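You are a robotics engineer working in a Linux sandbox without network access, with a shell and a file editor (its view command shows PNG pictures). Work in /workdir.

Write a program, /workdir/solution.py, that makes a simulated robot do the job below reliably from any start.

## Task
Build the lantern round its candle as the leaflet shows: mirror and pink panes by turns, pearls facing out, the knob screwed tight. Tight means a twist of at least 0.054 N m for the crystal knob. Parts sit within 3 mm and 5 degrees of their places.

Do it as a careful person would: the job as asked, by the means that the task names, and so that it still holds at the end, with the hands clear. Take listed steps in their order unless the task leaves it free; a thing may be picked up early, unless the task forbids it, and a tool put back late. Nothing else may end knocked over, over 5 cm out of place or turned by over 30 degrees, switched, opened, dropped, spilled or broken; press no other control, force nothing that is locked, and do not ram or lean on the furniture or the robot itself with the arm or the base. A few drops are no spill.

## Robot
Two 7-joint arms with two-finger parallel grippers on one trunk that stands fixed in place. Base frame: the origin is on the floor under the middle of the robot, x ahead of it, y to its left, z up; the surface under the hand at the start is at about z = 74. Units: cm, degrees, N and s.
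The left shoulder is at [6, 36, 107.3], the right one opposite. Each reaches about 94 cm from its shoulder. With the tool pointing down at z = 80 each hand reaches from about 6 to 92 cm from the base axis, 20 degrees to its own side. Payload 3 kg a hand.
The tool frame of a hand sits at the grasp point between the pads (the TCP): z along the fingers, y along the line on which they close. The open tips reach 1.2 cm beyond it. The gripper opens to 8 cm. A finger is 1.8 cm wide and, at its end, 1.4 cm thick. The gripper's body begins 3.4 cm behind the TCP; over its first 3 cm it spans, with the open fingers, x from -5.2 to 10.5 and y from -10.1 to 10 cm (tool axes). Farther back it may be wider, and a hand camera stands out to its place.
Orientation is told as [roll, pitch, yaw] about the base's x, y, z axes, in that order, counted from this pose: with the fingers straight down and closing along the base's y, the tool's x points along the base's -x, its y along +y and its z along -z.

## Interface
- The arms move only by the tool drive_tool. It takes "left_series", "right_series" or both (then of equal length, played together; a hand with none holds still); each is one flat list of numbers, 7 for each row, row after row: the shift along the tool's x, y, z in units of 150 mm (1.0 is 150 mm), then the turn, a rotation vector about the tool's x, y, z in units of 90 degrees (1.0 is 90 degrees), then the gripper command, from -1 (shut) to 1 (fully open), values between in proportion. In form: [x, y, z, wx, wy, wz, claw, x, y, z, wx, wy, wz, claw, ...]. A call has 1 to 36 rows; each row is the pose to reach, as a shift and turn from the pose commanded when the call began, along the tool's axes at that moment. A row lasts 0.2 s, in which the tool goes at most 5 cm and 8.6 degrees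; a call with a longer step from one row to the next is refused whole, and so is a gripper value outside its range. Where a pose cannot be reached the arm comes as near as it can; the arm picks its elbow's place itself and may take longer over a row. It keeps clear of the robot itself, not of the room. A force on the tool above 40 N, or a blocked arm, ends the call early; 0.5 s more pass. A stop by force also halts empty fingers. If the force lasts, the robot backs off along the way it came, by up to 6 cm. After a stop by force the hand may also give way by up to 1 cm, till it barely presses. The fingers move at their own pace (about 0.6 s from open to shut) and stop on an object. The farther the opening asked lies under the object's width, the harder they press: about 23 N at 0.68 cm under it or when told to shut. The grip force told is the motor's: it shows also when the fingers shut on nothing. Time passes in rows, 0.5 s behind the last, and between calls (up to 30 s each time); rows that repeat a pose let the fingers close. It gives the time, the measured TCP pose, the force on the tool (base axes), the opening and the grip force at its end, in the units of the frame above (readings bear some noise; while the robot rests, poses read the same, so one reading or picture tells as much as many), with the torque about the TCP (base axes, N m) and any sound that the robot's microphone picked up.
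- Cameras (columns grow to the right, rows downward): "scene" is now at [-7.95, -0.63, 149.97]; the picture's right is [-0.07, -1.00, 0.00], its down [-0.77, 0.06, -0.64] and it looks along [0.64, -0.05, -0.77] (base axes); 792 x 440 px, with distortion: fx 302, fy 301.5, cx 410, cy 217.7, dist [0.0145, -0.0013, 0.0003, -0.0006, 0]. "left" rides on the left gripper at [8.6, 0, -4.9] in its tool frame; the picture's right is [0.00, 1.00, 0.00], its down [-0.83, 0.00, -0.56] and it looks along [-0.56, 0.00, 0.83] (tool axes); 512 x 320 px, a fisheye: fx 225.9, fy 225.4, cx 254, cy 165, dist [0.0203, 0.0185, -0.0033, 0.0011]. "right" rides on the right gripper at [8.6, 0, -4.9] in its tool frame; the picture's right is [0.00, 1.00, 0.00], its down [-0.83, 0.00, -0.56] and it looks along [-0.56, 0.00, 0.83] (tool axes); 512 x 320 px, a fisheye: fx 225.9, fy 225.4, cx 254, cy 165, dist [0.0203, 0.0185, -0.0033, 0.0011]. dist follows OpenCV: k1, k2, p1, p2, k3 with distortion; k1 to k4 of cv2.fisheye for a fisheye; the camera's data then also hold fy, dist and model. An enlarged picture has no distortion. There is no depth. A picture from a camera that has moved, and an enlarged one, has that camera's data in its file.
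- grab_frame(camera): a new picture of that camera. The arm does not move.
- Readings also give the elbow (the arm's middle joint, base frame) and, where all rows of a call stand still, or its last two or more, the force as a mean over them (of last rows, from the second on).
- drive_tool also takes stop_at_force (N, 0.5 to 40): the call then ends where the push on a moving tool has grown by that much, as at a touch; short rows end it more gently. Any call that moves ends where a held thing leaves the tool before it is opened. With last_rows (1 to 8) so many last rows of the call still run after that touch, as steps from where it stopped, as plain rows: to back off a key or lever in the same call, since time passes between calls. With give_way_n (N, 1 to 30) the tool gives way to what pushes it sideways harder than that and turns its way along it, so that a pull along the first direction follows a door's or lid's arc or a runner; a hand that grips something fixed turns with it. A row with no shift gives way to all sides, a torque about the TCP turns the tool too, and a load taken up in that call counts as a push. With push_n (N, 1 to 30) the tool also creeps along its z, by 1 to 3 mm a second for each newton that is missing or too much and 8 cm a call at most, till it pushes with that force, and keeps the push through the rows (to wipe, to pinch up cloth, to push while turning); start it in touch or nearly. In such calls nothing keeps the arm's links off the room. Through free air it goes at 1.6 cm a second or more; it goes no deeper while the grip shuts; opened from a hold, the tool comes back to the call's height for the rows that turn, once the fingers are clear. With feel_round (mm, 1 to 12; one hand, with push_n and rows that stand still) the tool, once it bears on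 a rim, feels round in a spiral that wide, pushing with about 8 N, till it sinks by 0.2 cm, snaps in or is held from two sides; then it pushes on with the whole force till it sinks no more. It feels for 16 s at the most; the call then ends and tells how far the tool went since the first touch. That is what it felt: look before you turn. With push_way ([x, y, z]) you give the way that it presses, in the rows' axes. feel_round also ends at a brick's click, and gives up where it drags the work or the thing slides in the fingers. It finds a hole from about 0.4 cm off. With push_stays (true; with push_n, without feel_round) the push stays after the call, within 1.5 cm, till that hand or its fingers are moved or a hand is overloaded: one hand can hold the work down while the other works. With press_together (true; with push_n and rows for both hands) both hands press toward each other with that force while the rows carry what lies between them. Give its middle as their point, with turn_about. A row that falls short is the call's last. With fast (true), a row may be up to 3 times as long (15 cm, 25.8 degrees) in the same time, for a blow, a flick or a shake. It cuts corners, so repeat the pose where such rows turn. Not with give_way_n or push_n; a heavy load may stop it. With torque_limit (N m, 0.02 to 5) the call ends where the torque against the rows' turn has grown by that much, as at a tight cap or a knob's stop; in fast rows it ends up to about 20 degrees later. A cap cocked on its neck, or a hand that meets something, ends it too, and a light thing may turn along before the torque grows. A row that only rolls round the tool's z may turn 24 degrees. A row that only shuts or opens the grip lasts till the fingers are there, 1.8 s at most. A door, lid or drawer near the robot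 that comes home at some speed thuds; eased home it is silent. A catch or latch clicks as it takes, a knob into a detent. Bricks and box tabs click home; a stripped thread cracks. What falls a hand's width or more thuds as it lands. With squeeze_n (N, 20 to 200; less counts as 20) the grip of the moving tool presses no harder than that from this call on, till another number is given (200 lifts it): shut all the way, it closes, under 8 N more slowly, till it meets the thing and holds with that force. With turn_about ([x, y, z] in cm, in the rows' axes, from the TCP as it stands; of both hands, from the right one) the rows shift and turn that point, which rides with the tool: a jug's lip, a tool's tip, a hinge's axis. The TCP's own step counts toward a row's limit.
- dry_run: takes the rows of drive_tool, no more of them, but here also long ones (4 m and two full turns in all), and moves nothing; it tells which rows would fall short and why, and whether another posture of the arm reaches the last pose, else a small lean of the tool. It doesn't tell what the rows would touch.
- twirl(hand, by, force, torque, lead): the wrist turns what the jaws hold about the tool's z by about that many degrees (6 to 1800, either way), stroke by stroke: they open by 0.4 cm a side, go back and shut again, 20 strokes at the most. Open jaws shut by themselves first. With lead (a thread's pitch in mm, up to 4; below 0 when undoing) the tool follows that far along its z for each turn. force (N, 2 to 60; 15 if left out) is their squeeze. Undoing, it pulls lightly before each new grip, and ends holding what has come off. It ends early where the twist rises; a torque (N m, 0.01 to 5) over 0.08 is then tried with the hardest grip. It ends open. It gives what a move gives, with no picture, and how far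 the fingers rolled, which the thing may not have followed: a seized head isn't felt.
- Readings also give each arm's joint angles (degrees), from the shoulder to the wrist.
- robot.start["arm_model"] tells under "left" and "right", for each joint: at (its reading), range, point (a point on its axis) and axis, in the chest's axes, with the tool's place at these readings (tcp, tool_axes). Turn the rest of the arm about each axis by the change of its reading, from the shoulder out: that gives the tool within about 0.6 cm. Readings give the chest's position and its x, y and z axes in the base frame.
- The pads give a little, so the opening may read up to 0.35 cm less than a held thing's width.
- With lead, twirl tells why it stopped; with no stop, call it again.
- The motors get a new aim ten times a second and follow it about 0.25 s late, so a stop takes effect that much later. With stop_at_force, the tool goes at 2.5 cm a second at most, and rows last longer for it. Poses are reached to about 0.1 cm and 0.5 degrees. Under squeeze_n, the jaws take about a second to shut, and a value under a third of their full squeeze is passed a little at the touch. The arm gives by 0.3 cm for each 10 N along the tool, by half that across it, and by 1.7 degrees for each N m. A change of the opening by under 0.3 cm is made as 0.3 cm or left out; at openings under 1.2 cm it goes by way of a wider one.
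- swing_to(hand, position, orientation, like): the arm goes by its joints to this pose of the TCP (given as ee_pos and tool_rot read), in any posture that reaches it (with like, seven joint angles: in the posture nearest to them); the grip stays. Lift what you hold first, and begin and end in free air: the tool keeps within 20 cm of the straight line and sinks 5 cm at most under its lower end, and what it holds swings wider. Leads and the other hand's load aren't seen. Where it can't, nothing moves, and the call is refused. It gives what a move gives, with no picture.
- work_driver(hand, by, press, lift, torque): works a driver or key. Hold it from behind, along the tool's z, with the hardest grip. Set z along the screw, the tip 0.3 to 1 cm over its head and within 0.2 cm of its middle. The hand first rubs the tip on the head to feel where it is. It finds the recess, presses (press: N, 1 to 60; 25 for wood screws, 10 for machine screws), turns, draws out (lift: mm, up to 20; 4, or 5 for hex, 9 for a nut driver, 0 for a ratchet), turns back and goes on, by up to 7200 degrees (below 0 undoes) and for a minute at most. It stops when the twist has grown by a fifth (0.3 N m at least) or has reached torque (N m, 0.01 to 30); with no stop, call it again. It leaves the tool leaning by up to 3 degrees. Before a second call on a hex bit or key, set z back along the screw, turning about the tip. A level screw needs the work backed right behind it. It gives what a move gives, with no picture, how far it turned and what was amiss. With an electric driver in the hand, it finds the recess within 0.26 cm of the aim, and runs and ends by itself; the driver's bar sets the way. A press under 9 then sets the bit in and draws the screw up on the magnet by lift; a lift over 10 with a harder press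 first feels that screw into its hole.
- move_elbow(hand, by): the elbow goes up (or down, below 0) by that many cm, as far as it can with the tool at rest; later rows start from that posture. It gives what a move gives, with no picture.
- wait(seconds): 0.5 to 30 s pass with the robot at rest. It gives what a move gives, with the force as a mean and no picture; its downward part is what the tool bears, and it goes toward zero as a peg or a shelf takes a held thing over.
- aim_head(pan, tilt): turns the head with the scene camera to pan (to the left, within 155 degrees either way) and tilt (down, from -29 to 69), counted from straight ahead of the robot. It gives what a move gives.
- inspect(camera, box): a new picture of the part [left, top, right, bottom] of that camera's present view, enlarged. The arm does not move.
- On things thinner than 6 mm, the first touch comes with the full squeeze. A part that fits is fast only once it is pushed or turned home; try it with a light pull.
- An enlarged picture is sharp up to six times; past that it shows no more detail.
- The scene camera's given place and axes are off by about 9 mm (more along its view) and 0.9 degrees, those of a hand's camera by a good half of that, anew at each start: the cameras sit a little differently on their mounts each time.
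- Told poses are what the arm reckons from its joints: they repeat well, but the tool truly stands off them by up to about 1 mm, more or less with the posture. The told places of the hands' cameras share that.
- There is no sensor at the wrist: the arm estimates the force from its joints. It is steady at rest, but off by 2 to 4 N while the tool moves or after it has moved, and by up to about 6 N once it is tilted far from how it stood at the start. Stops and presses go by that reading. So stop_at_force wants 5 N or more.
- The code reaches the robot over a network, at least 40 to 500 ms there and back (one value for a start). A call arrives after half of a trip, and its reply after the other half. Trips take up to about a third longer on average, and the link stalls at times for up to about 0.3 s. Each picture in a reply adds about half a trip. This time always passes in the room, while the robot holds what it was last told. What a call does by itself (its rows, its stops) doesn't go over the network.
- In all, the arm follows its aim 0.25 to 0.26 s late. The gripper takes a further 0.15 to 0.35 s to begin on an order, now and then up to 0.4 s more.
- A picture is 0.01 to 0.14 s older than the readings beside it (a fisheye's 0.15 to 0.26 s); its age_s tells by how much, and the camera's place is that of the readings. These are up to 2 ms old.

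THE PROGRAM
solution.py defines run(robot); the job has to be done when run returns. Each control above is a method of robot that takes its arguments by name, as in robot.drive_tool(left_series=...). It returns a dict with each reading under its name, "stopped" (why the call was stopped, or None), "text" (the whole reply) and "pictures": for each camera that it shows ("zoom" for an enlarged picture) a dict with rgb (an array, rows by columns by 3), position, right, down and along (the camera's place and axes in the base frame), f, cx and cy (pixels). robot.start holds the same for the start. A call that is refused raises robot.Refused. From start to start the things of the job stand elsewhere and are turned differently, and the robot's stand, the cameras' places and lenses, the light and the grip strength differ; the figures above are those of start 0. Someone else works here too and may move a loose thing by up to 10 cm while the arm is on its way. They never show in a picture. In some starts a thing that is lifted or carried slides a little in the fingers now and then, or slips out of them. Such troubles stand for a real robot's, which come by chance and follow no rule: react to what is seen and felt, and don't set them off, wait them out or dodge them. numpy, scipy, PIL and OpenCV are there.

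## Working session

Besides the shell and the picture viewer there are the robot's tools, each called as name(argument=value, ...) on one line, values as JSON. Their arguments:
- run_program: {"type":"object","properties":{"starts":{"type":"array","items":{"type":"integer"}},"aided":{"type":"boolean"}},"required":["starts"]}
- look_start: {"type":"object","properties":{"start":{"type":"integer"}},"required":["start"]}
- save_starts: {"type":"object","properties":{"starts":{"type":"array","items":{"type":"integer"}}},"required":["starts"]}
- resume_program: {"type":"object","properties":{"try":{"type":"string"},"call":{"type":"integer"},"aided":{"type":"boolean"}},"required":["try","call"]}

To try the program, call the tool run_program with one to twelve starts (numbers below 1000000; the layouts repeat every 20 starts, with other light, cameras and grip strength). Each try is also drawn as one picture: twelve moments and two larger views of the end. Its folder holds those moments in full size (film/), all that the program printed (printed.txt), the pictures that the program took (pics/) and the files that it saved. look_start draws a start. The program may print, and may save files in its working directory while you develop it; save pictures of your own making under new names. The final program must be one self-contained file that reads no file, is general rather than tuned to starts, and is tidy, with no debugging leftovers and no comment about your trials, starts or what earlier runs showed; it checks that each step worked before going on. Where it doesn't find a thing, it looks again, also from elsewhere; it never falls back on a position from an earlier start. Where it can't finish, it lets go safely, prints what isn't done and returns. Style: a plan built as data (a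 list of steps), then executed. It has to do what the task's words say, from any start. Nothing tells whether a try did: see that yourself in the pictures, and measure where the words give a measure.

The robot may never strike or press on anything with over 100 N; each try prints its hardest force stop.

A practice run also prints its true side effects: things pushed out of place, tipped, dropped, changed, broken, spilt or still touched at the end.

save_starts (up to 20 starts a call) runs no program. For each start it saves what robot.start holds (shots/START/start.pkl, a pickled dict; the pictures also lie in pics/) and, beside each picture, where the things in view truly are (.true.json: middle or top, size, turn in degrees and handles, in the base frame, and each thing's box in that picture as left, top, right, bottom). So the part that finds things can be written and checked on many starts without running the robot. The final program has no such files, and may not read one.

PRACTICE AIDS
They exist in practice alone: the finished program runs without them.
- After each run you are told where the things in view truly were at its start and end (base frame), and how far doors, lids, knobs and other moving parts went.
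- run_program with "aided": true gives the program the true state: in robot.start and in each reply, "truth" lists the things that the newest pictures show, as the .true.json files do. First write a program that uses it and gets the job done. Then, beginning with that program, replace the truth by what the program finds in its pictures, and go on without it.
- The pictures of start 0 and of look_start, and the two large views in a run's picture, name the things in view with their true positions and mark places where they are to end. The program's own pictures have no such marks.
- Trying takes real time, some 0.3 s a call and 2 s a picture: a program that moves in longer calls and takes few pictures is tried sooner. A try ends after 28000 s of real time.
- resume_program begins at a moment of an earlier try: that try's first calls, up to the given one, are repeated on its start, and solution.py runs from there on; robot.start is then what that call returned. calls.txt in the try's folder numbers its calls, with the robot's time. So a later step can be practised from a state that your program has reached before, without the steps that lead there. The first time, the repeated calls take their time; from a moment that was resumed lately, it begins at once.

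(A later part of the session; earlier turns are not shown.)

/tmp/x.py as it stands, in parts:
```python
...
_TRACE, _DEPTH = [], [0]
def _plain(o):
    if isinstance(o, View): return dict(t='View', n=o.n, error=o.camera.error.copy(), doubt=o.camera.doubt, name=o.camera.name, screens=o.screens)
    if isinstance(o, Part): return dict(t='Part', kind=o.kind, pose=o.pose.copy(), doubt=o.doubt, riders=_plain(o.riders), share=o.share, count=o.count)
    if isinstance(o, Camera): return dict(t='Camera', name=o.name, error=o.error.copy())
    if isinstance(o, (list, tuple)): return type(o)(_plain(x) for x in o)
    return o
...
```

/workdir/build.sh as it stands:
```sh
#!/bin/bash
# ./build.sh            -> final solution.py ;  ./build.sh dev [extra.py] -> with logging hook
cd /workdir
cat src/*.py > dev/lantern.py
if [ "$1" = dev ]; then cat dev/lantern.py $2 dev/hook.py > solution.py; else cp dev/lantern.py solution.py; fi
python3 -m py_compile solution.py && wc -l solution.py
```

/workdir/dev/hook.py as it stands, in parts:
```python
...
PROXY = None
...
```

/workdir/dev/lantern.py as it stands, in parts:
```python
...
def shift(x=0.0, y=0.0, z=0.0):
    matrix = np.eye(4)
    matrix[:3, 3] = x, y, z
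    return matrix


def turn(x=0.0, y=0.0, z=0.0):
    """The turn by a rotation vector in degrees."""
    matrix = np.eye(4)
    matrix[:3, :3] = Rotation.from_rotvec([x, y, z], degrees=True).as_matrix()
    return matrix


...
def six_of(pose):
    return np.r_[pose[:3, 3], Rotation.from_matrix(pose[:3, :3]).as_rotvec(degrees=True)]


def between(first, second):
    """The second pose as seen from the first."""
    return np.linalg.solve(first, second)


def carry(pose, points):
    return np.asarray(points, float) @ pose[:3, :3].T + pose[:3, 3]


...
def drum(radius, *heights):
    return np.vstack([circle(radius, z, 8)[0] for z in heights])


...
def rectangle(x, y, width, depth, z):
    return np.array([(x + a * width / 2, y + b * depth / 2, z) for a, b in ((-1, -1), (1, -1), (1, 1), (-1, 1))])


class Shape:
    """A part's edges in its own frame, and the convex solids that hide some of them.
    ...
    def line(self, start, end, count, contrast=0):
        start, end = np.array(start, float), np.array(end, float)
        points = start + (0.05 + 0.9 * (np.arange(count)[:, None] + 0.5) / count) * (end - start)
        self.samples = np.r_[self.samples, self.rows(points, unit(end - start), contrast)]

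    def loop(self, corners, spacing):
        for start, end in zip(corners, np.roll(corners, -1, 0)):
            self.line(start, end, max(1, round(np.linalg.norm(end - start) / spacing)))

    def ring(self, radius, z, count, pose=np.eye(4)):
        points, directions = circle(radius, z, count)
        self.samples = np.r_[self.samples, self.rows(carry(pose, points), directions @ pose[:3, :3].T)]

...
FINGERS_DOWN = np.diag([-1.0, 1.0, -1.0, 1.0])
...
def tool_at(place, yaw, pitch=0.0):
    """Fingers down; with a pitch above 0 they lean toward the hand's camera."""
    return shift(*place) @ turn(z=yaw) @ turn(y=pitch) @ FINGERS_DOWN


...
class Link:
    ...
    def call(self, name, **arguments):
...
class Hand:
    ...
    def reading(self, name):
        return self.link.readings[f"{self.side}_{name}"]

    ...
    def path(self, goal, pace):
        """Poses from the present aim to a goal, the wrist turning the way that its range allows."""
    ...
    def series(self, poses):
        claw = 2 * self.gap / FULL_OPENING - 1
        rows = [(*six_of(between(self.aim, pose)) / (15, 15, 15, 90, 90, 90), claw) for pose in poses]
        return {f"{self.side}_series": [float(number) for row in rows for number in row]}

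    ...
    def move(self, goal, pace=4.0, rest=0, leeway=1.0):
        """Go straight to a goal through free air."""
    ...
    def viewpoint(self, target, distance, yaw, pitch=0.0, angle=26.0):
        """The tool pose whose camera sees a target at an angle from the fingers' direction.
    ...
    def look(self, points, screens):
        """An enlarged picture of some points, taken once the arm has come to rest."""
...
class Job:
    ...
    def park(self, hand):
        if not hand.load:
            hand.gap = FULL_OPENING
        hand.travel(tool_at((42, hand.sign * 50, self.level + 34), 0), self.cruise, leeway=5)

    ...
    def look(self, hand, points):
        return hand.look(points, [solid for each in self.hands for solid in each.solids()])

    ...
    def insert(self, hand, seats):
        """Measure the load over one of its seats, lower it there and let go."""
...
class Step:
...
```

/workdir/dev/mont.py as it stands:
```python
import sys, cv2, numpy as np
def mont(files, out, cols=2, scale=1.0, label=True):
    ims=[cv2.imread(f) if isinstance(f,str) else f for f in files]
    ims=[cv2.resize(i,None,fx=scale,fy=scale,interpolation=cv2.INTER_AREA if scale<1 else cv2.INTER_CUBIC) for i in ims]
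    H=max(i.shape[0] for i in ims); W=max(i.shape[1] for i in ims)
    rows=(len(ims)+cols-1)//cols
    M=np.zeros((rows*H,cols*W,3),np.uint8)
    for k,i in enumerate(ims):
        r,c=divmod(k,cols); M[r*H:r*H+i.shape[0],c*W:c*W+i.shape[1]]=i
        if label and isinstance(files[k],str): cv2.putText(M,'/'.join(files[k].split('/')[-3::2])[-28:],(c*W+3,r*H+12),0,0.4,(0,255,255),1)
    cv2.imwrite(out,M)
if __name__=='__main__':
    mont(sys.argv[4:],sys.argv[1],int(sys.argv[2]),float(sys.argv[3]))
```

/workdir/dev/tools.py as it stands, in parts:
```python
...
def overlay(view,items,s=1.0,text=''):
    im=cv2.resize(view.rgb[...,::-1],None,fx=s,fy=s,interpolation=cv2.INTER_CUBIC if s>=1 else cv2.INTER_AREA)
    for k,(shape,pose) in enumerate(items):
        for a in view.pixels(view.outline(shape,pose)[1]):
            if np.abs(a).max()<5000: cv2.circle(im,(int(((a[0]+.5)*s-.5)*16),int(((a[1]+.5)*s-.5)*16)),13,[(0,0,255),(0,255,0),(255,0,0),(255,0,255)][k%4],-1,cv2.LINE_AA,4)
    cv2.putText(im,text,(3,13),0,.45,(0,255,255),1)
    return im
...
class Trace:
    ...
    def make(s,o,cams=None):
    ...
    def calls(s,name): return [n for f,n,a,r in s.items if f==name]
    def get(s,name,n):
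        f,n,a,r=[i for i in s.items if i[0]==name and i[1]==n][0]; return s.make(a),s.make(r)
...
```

View /workdir/m.png

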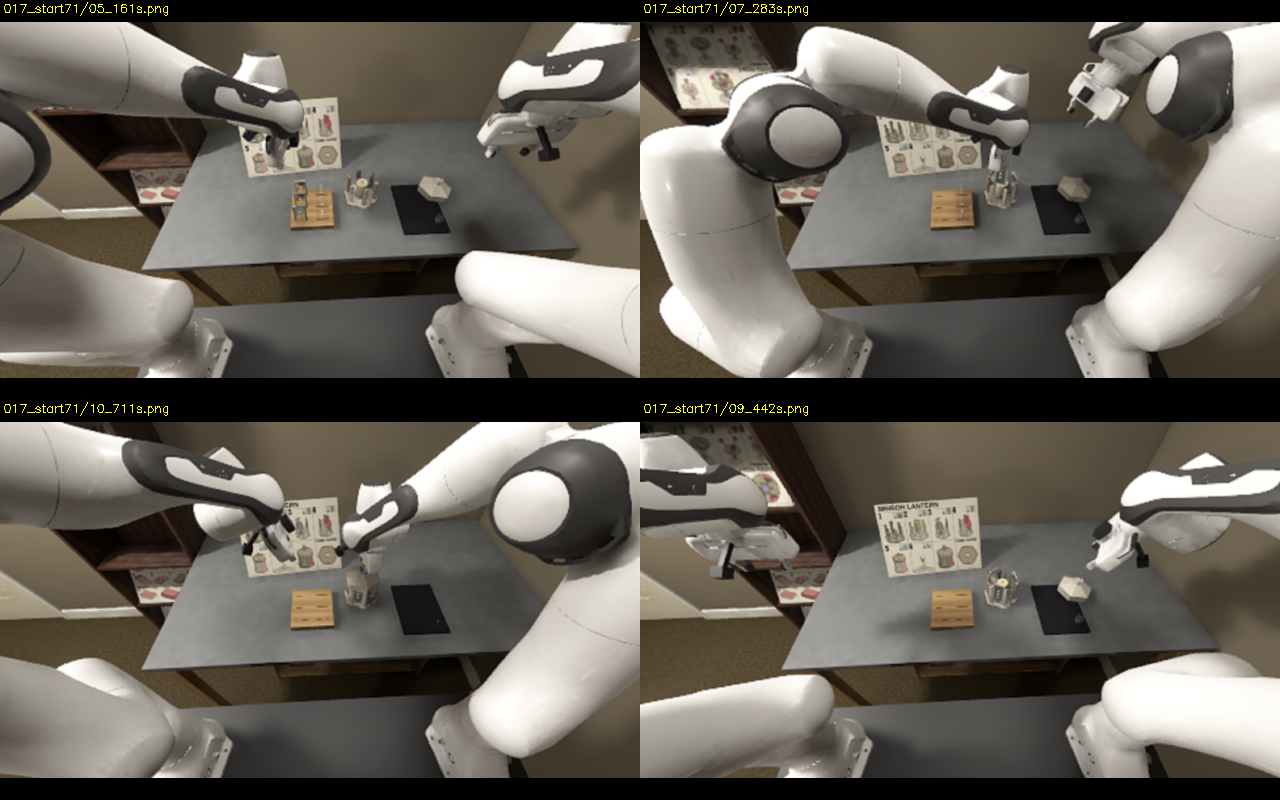

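```bash
cd /workdir && cat > dev/x_poses.py <<'E'


def _poses(job):
    L, Rr = job.hands
    M = np.array([46, 0, 106.])
    def go(hand, pose, tag):
        kw = hand.series(hand.path(pose, 4.0)[:36])
        try: hand.move(pose, rest=1); ok = 'ok'
        except Trouble as t: ok = str(t)
        print(tag, ok, six_of(between(pose, hand.tool)), np.array(hand.reading('joint angles')), np.array(hand.reading('elbow')))
    for h in job.hands: job.park(h)
    go(Rr, tool_at((50, -8, 100), 0), 'model')
    for k, (yaw, pitch) in enumerate(((-90, -56),)):
        go(L, L.viewpoint(np.array([50, -8, 106.]), 40, yaw, pitch, 34), 'photo')
        v = job.look(L, carry(Rr.tool, drum(13, 3, -25))); 
        for name, t in (('a', 0), ('b', 90)):
            go(Rr, tool_at((50, -8, 100), t), 'model'); v = job.look(L, carry(Rr.tool, drum(13, 3, -25)))
            _TRACE.append(('photo', PROXY.n, _plain(v), Rr.tool))
    for h in job.hands: job.park(h)
    for hand in job.hands:
        for d, pitch in ((45, -60), (45, -90), (45, -110), (75, -60), (75, -90), (75, -110), (45, 60), (45, 90), (75, 90), (20, 90)):
            go(hand, tool_at(M, -hand.sign * d + 180 * (pitch > 0), pitch), f'{hand.side} giver {d} {pitch}')
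            if pitch in (-110, 90): job.park(hand)
        if hand is L:
            for d, lean, yaw in product((45, 75), (50,), (90, -90)):
                go(Rr, shift(*M) @ turn(z=-d) @ turn(y=lean) @ turn(z=yaw) @ FINGERS_DOWN, f'right taker {d} {lean} {yaw}'); job.park(Rr)
    r = job.link.call('dry_run', **L.series([shift(90, 0, 0) @ L.aim])); print({k: v for k, v in r.items() if k != 'truth'})
    r = job.link.call('dry_run', **L.series([shift(5, 0, 0) @ L.aim])); print({k: v for k, v in r.items() if k != 'truth'})
PLAN = [Step('poses', _poses, (), 1)]
E
cat dev/trace.py dev/x_poses.py > /tmp/x.py; ./build.sh dev /tmp/x.py
```

```text
1516 solution.py
```

run_program(starts=[83], aided=true)

```text
start 83: the program ran to its end; ended at 185 s after 58 calls; force stops 0; side effects: none; picture: runs/018_start83/film.png
truly, at the start (base frame, cm): lantern frame middle [59.0, 2.7, 79.0], turned -115.0 degrees; pillar candle middle [52.8, -19.4, 79.3], turned -7.0 degrees; mirror pane middle [62.9, 32.5, 79.9], turned -78.0 degrees; pink pane middle [64.5, 24.7, 79.9], turned -78.0 degrees; mirror pane middle [57.0, 31.3, 79.9], turned -78.0 degrees; pink pane middle [58.7, 23.5, 79.9], turned -78.0 degrees; mirror pane middle [51.1, 30.0, 79.9], turned -78.0 degrees; pink pane middle [52.8, 22.2, 79.9], turned -78.0 degrees; lantern roof middle [65.3, -18.7, 78.8], turned -29.0 degrees; crystal knob middle [48.7, -28.1, 76.2], turned -45.0 degrees; pane stand middle [58.0, 27.4, 75.3], turned -78.0 degrees; roof stand middle [57.8, -22.6, 74.9], turned -92.0 degrees; lantern leaflet middle [90.5, 33.5, 87.3], turned -82.0 degrees
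truly, at the end (base frame, cm): lantern frame middle [59.0, 2.7, 79.0], turned -115.0 degrees; pillar candle middle [52.8, -19.4, 79.3], turned -7.0 degrees; mirror pane middle [62.9, 32.5, 79.9], turned -78.0 degrees; pink pane middle [64.5, 24.7, 79.9], turned -78.0 degrees; mirror pane middle [57.0, 31.3, 79.9], turned -78.0 degrees; pink pane middle [58.7, 23.5, 79.9], turned -78.0 degrees; mirror pane middle [51.1, 30.0, 79.9], turned -78.0 degrees; pink pane middle [52.8, 22.2, 79.9], turned -78.0 degrees; lantern roof middle [65.3, -18.7, 78.8], turned -29.0 degrees; crystal knob middle [48.7, -28.1, 76.2], turned -45.0 degrees; roof stand middle [57.8, -22.6, 74.9], turned -92.0 degrees; pane stand middle [58.0, 27.4, 75.3], turned -78.0 degrees
```

```bash
cd /workdir && cat runs/018_start83/out.txt | cut -c1-330; cat > /tmp/a.py <<'E'
import sys,os; sys.path.insert(0,'/workdir/dev')
from tools import *
T=Trace('018'); ims=[]
for f,n,a,tool in T.items:
    v=T.make(a); v.screens=[]; s=Shape(1,0,1)
    for x0,x1,y0,y1,z0,z1 in ((-5.2,3,-10.1,10.1,-10,-3.4),(3,10.5,-3,3,-8,-3.4)):
        for z in (z0,z1): s.loop(rectangle((x0+x1)/2,0,x1-x0,y1-y0,z),.7)
    for z in (-16,-23): s.ring(8,z,40)
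    ims.append(overlay(v,[(s,tool)],1.6))
mont(ims,'/workdir/m.png',2,1.0)
E
python3 /tmp/a.py
```

```text
model ok [-0.04  0.01  0.07  0.1   0.    0.  ] [ 34.8   0.6  -2.4 129.1   0.   50.4  32.4] [ 13.19 -31.4  138.8 ]
photo ok [ 0.05 -0.03  0.02  0.13  0.3  -0.11] [  61.9  -31.8  -57.7  141.5   36.1   54.8 -104. ] [  6.1   50.69 136.5 ]
model ok [-0.05  0.03  0.08 -0.    0.    0.  ] [ 34.8   0.6  -2.4 129.1   0.   50.3  32.4] [ 13.19 -31.4  138.8 ]
model ok [ 0.01 -0.04  0.03 -0.2   0.2   0.  ] [ 33.1   0.6  -0.7 128.9   0.   50.7 -57.5] [ 13.3 -31.4 138.8]
left giver 45 -60 ok [ 0.1  -0.01  0.01  0.07  0.2   0.1 ] [ 85.3  -3.8 -45.4 155.7  -5.6 -32.7  -0.2] [ 12.18  32.8  139.19]
   [17] drive_tool: left hand out of reach, approached as far as the arm can: row 1 (row 1: joint 6 at its end (1 is at the shoulder); short by 0.0 cm and 8.0 degrees)
left giver 45 -90 the left hand did not get to [ 46.   0. 106.]: it is out of reach [ 0.05 -0.06 -0.03  0.1  30.2   0.03] [ 85.3  -3.8 -45.3 155.7  -5.5 -32.7  -0.3] [ 12.1  32.8 139.2]
   [18] drive_tool: left hand out of reach, approached as far as the arm can: row 1 (row 1: joint 6 at its end (1 is at the shoulder); short by 0.0 cm and 7.0 degrees)
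left giver 45 -110 the left hand did not get to [ 46.   0. 106.]: it is out of reach [ 0.05 -0.06 -0.05  0.1  50.2   0.01] [ 85.3  -3.8 -45.3 155.7  -5.5 -32.7  -0.3] [ 12.1  32.8 139.2]
left giver 75 -60 ok [ 0.06 -0.   -0.09 -0.29  0.2  -0.05] [  62.3  -11.   -22.6  141.7   98.8   27.3 -123. ] [  9.5   36.19 139.8 ]
left giver 75 -90 ok [ 0.05  0.05 -0.03 -0.   -0.   -0.  ] [  58.4   -5.7  -29.2  147.9  126.9   63.1 -153.1] [ 11.49  34.72 139.5 ]
left giver 75 -110 ok [0.01 0.01 0.01 0.15 0.1  0.27] [  56.4    6.1  -30.4  149.7  136.1   94.7 -159.7] [ 15.31  29.61 138.01]
left giver 45 60 ok [ 0.05  0.01  0.07 -0.09  0.   -0.35] [ 116.6  -42.9  -79.6  141.1 -132.6   22.7  -84.1] [ 22.41  50.62 131.49]
   [26] drive_tool: left hand out of reach, approached as far as the arm can: row 3 (row 3: joint 5 at its end (1 is at the shoulder); short by 0.0 cm and 3.0 degrees)
left giver 45 90 the left hand did not get to [ 46.   0. 106.]: it is out of reach [  0.04   0.01   0.08   0.2  -10.9    0.04] [ 120.4  -81.3  -87.1  148.7 -163.4   43.9  -92.8] [ 28.9   58.69 112.5 ]
left giver 75 90 ok [-0.03  0.08 -0.04 -0.2  -0.03  0.09] [ 124.7  -95.5  -94.8  130.2 -163.4   -0.1 -114.1] [ 30.61  57.09 103.59]
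left giver 20 90 ok [ 0.06 -0.08 -0.05  0.    0.08 -0.06] [ 127.3  -41.7  -79.6  154.4 -156.6   77.9  -50.3] [ 24.49  46.89 131.9 ]
right taker 45 50 90 ok [-0.04 -0.01 -0.06  0.2  -0.22  0.05] [ 37.1   7.9 -10.7 115.4  48.5  81.9 -37.1] [ 16.8  -29.81 137.52]
right taker 45 50 -90 ok [ 0.    0.13  0.06 -0.1   0.01  0.14] [ 132.2  -60.7  -88.2  118.7  -11.9   64.2 -174.1] [ 30.49 -50.78 123.  ]
right taker 75 50 90 ok [ 0.04 -0.03  0.13  0.2   0.08 -0.06] [ 38.1  -3.8  -7.6 132.2  62.3  55.6 -24. ] [ 11.39 -33.09 139.42]
right taker 75 50 -90 ok [ 0.01  0.12  0.08 -0.2  -0.09 -0.21] [ 120.6  -55.   -83.7  136.9  -13.7   32.7 -153.5] [ 26.   -53.6  126.19]
right giver 45 -60 ok [ 0.04  0.07 -0.03 -0.11  0.2   0.05] [ 71.9  -3.2 -32.5 155.7  -7.5 -32.8   2. ] [ 11.79 -32.5  139.19]
   [50] drive_tool: right hand out of reach, approached as far as the arm can: row 1 (row 1: joint 6 at its end (1 is at the shoulder); short by 0.0 cm and 8.0 degrees)
right giver 45 -90 the right hand did not get to [ 46.   0. 106.]: it is out of reach [ 0.03  0.06 -0.05 -0.1  30.2   0.08] [ 71.9  -3.2 -32.5 155.7  -7.5 -32.8   2. ] [ 11.79 -32.5  139.19]
   [51] drive_tool: right hand out of reach, approached as far as the arm can: row 1 (row 1: joint 6 at its end (1 is at the shoulder); short by 0.0 cm and 7.0 degrees)
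right giver 45 -110 the right hand did not get to [ 46.   0. 106.]: it is out of reach [ 0.01  0.06 -0.06 -0.08 50.2   0.1 ] [ 71.9  -3.2 -32.5 155.7  -7.5 -32.8   2. ] [ 11.79 -32.5  139.19]
right giver 75 -60 ok [-0.06  0.   -0.02  0.29  0.2   0.05] [ 120.8  -45.2  -72.3  146.8   55.7   -8.8 -101.1] [ 23.29 -49.71 131.29]
right giver 75 -90 ok [ 0.04 -0.03 -0.    0.1   0.26  0.14] [ 125.8  -98.6  -86.2  154.2   19.7  -26.5 -111.9] [ 30.99 -56.58 103.09]
right giver 75 -110 ok [-0.05 -0.08 -0.   -0.19  0.2   0.03] [ 132.   -98.7 -110.6  141.1  -73.6  -32.7  -40.6] [ 32.4  -53.69  99.7 ]
   [56] drive_tool: right hand out of reach, approached as far as the arm can: row 4 (row 4: joint 2, 6 at its end (1 is at the shoulder); short by 0.9 cm and 3.0 degrees)
  poses: the right hand did not get to [ 42. -50. 108.]: it is out of reach
   [58] drive_tool: right hand out of reach, approached as far as the arm can: row 1 (row 1: joint 2, 6 at its end (1 is at the shoulder); short by 0.9 cm and 3.0 degrees)
  the right hand did not get to [ 42. -50. 108.]: it is out of reach
Not done: poses
```

View /workdir/m.png

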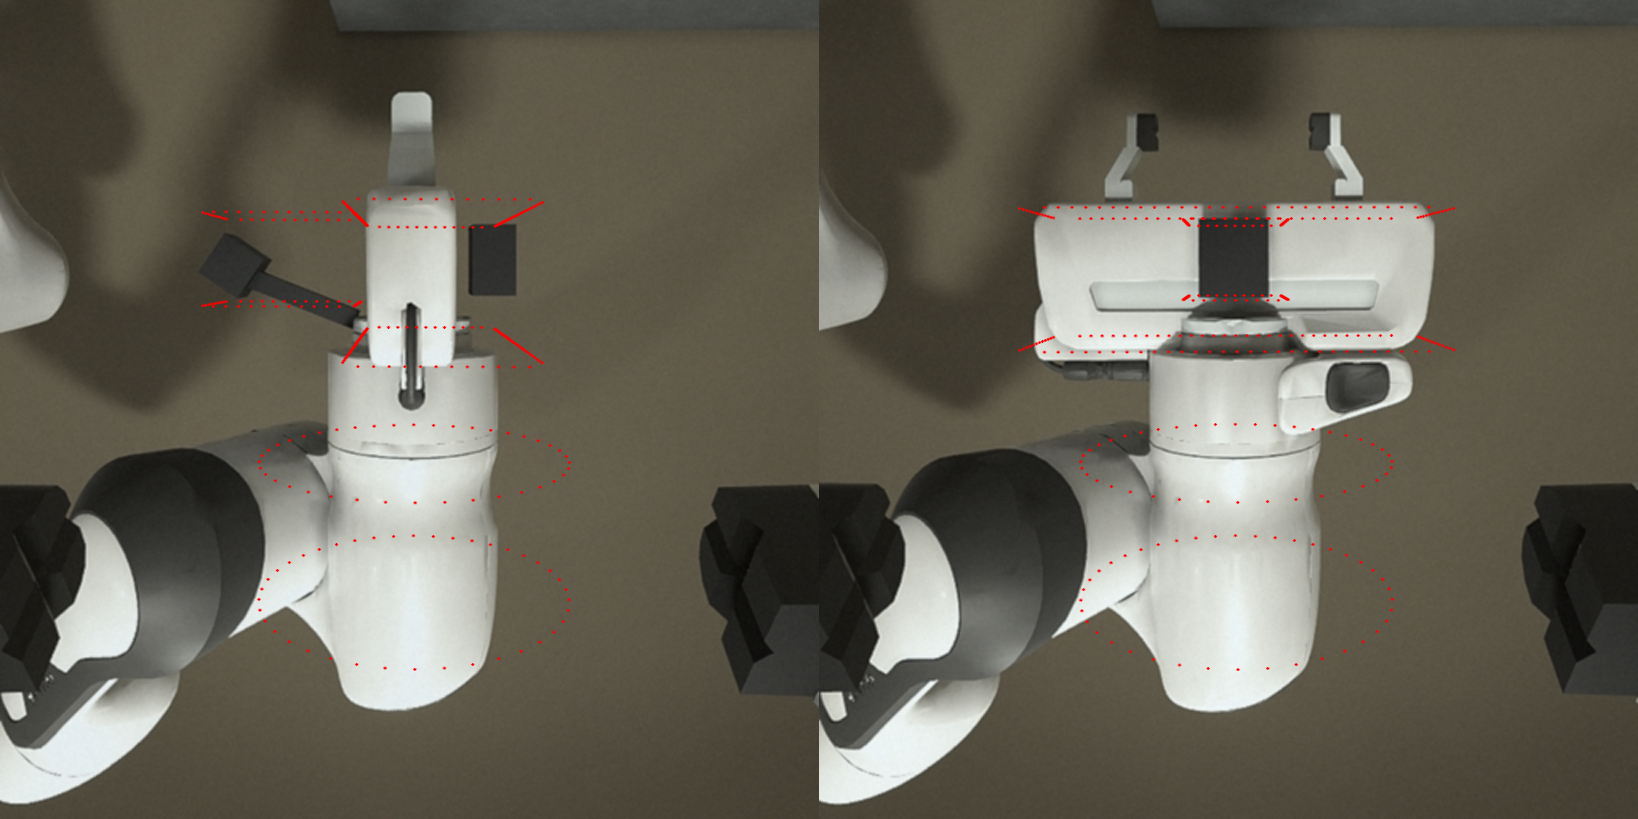

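```bash
cd /workdir && cp -r src /tmp/src_017 && mkdir -p old && cp -r src old/src_017
cat > /tmp/a.py <<'E'
import sys,os; sys.path.insert(0,'/workdir/dev')
from tools import *
T=Trace('018'); ims=[]
for f,n,a,tool in T.items:
    v=T.make(a); v.screens=[]; s=Shape(1,0,1)
    for x0,x1,y0,y1,z0,z1 in [(-2.2, 2.2, -10.2, 10.2, -10.5, -3.4), (-5.4, 0, -1.8, 1.8, -8.2, -4.2), (0, 10.6, -1.5, 1.5, -10, -4.5), (-8, 4.6, -8, 8, -15, -10.5)]:
        for z in (z0,z1): s.loop(rectangle((x0+x1)/2,0,x1-x0,y1-y0,z),.4)
        for c in rectangle((x0+x1)/2,0,x1-x0,y1-y0,0): s.line(c+z0*Z,c+z1*Z,10)
    ims.append(overlay(v,[(s,tool)],1.5)[60:520])
T=Trace('017_start71'); n=T.calls('fit_pair')[0]; (views,a,p),r=T.get('fit_pair',n)
ims.append(overlay(views[2],[],1.5)); ims.append(overlay(views[2],[(r[1].shape,r[1].pose)],1.5))
n=[n for f,n,a,r in T.items if f=='identify' and a[1]=='candle'][0]; a,r=T.get('identify',n)
ims+= [overlay(v,[],1.0) for v in a[0]]
mont(ims,'/workdir/m.png',2,1.0)
E
python3 /tmp/a.py
```

```text
(no output)
```

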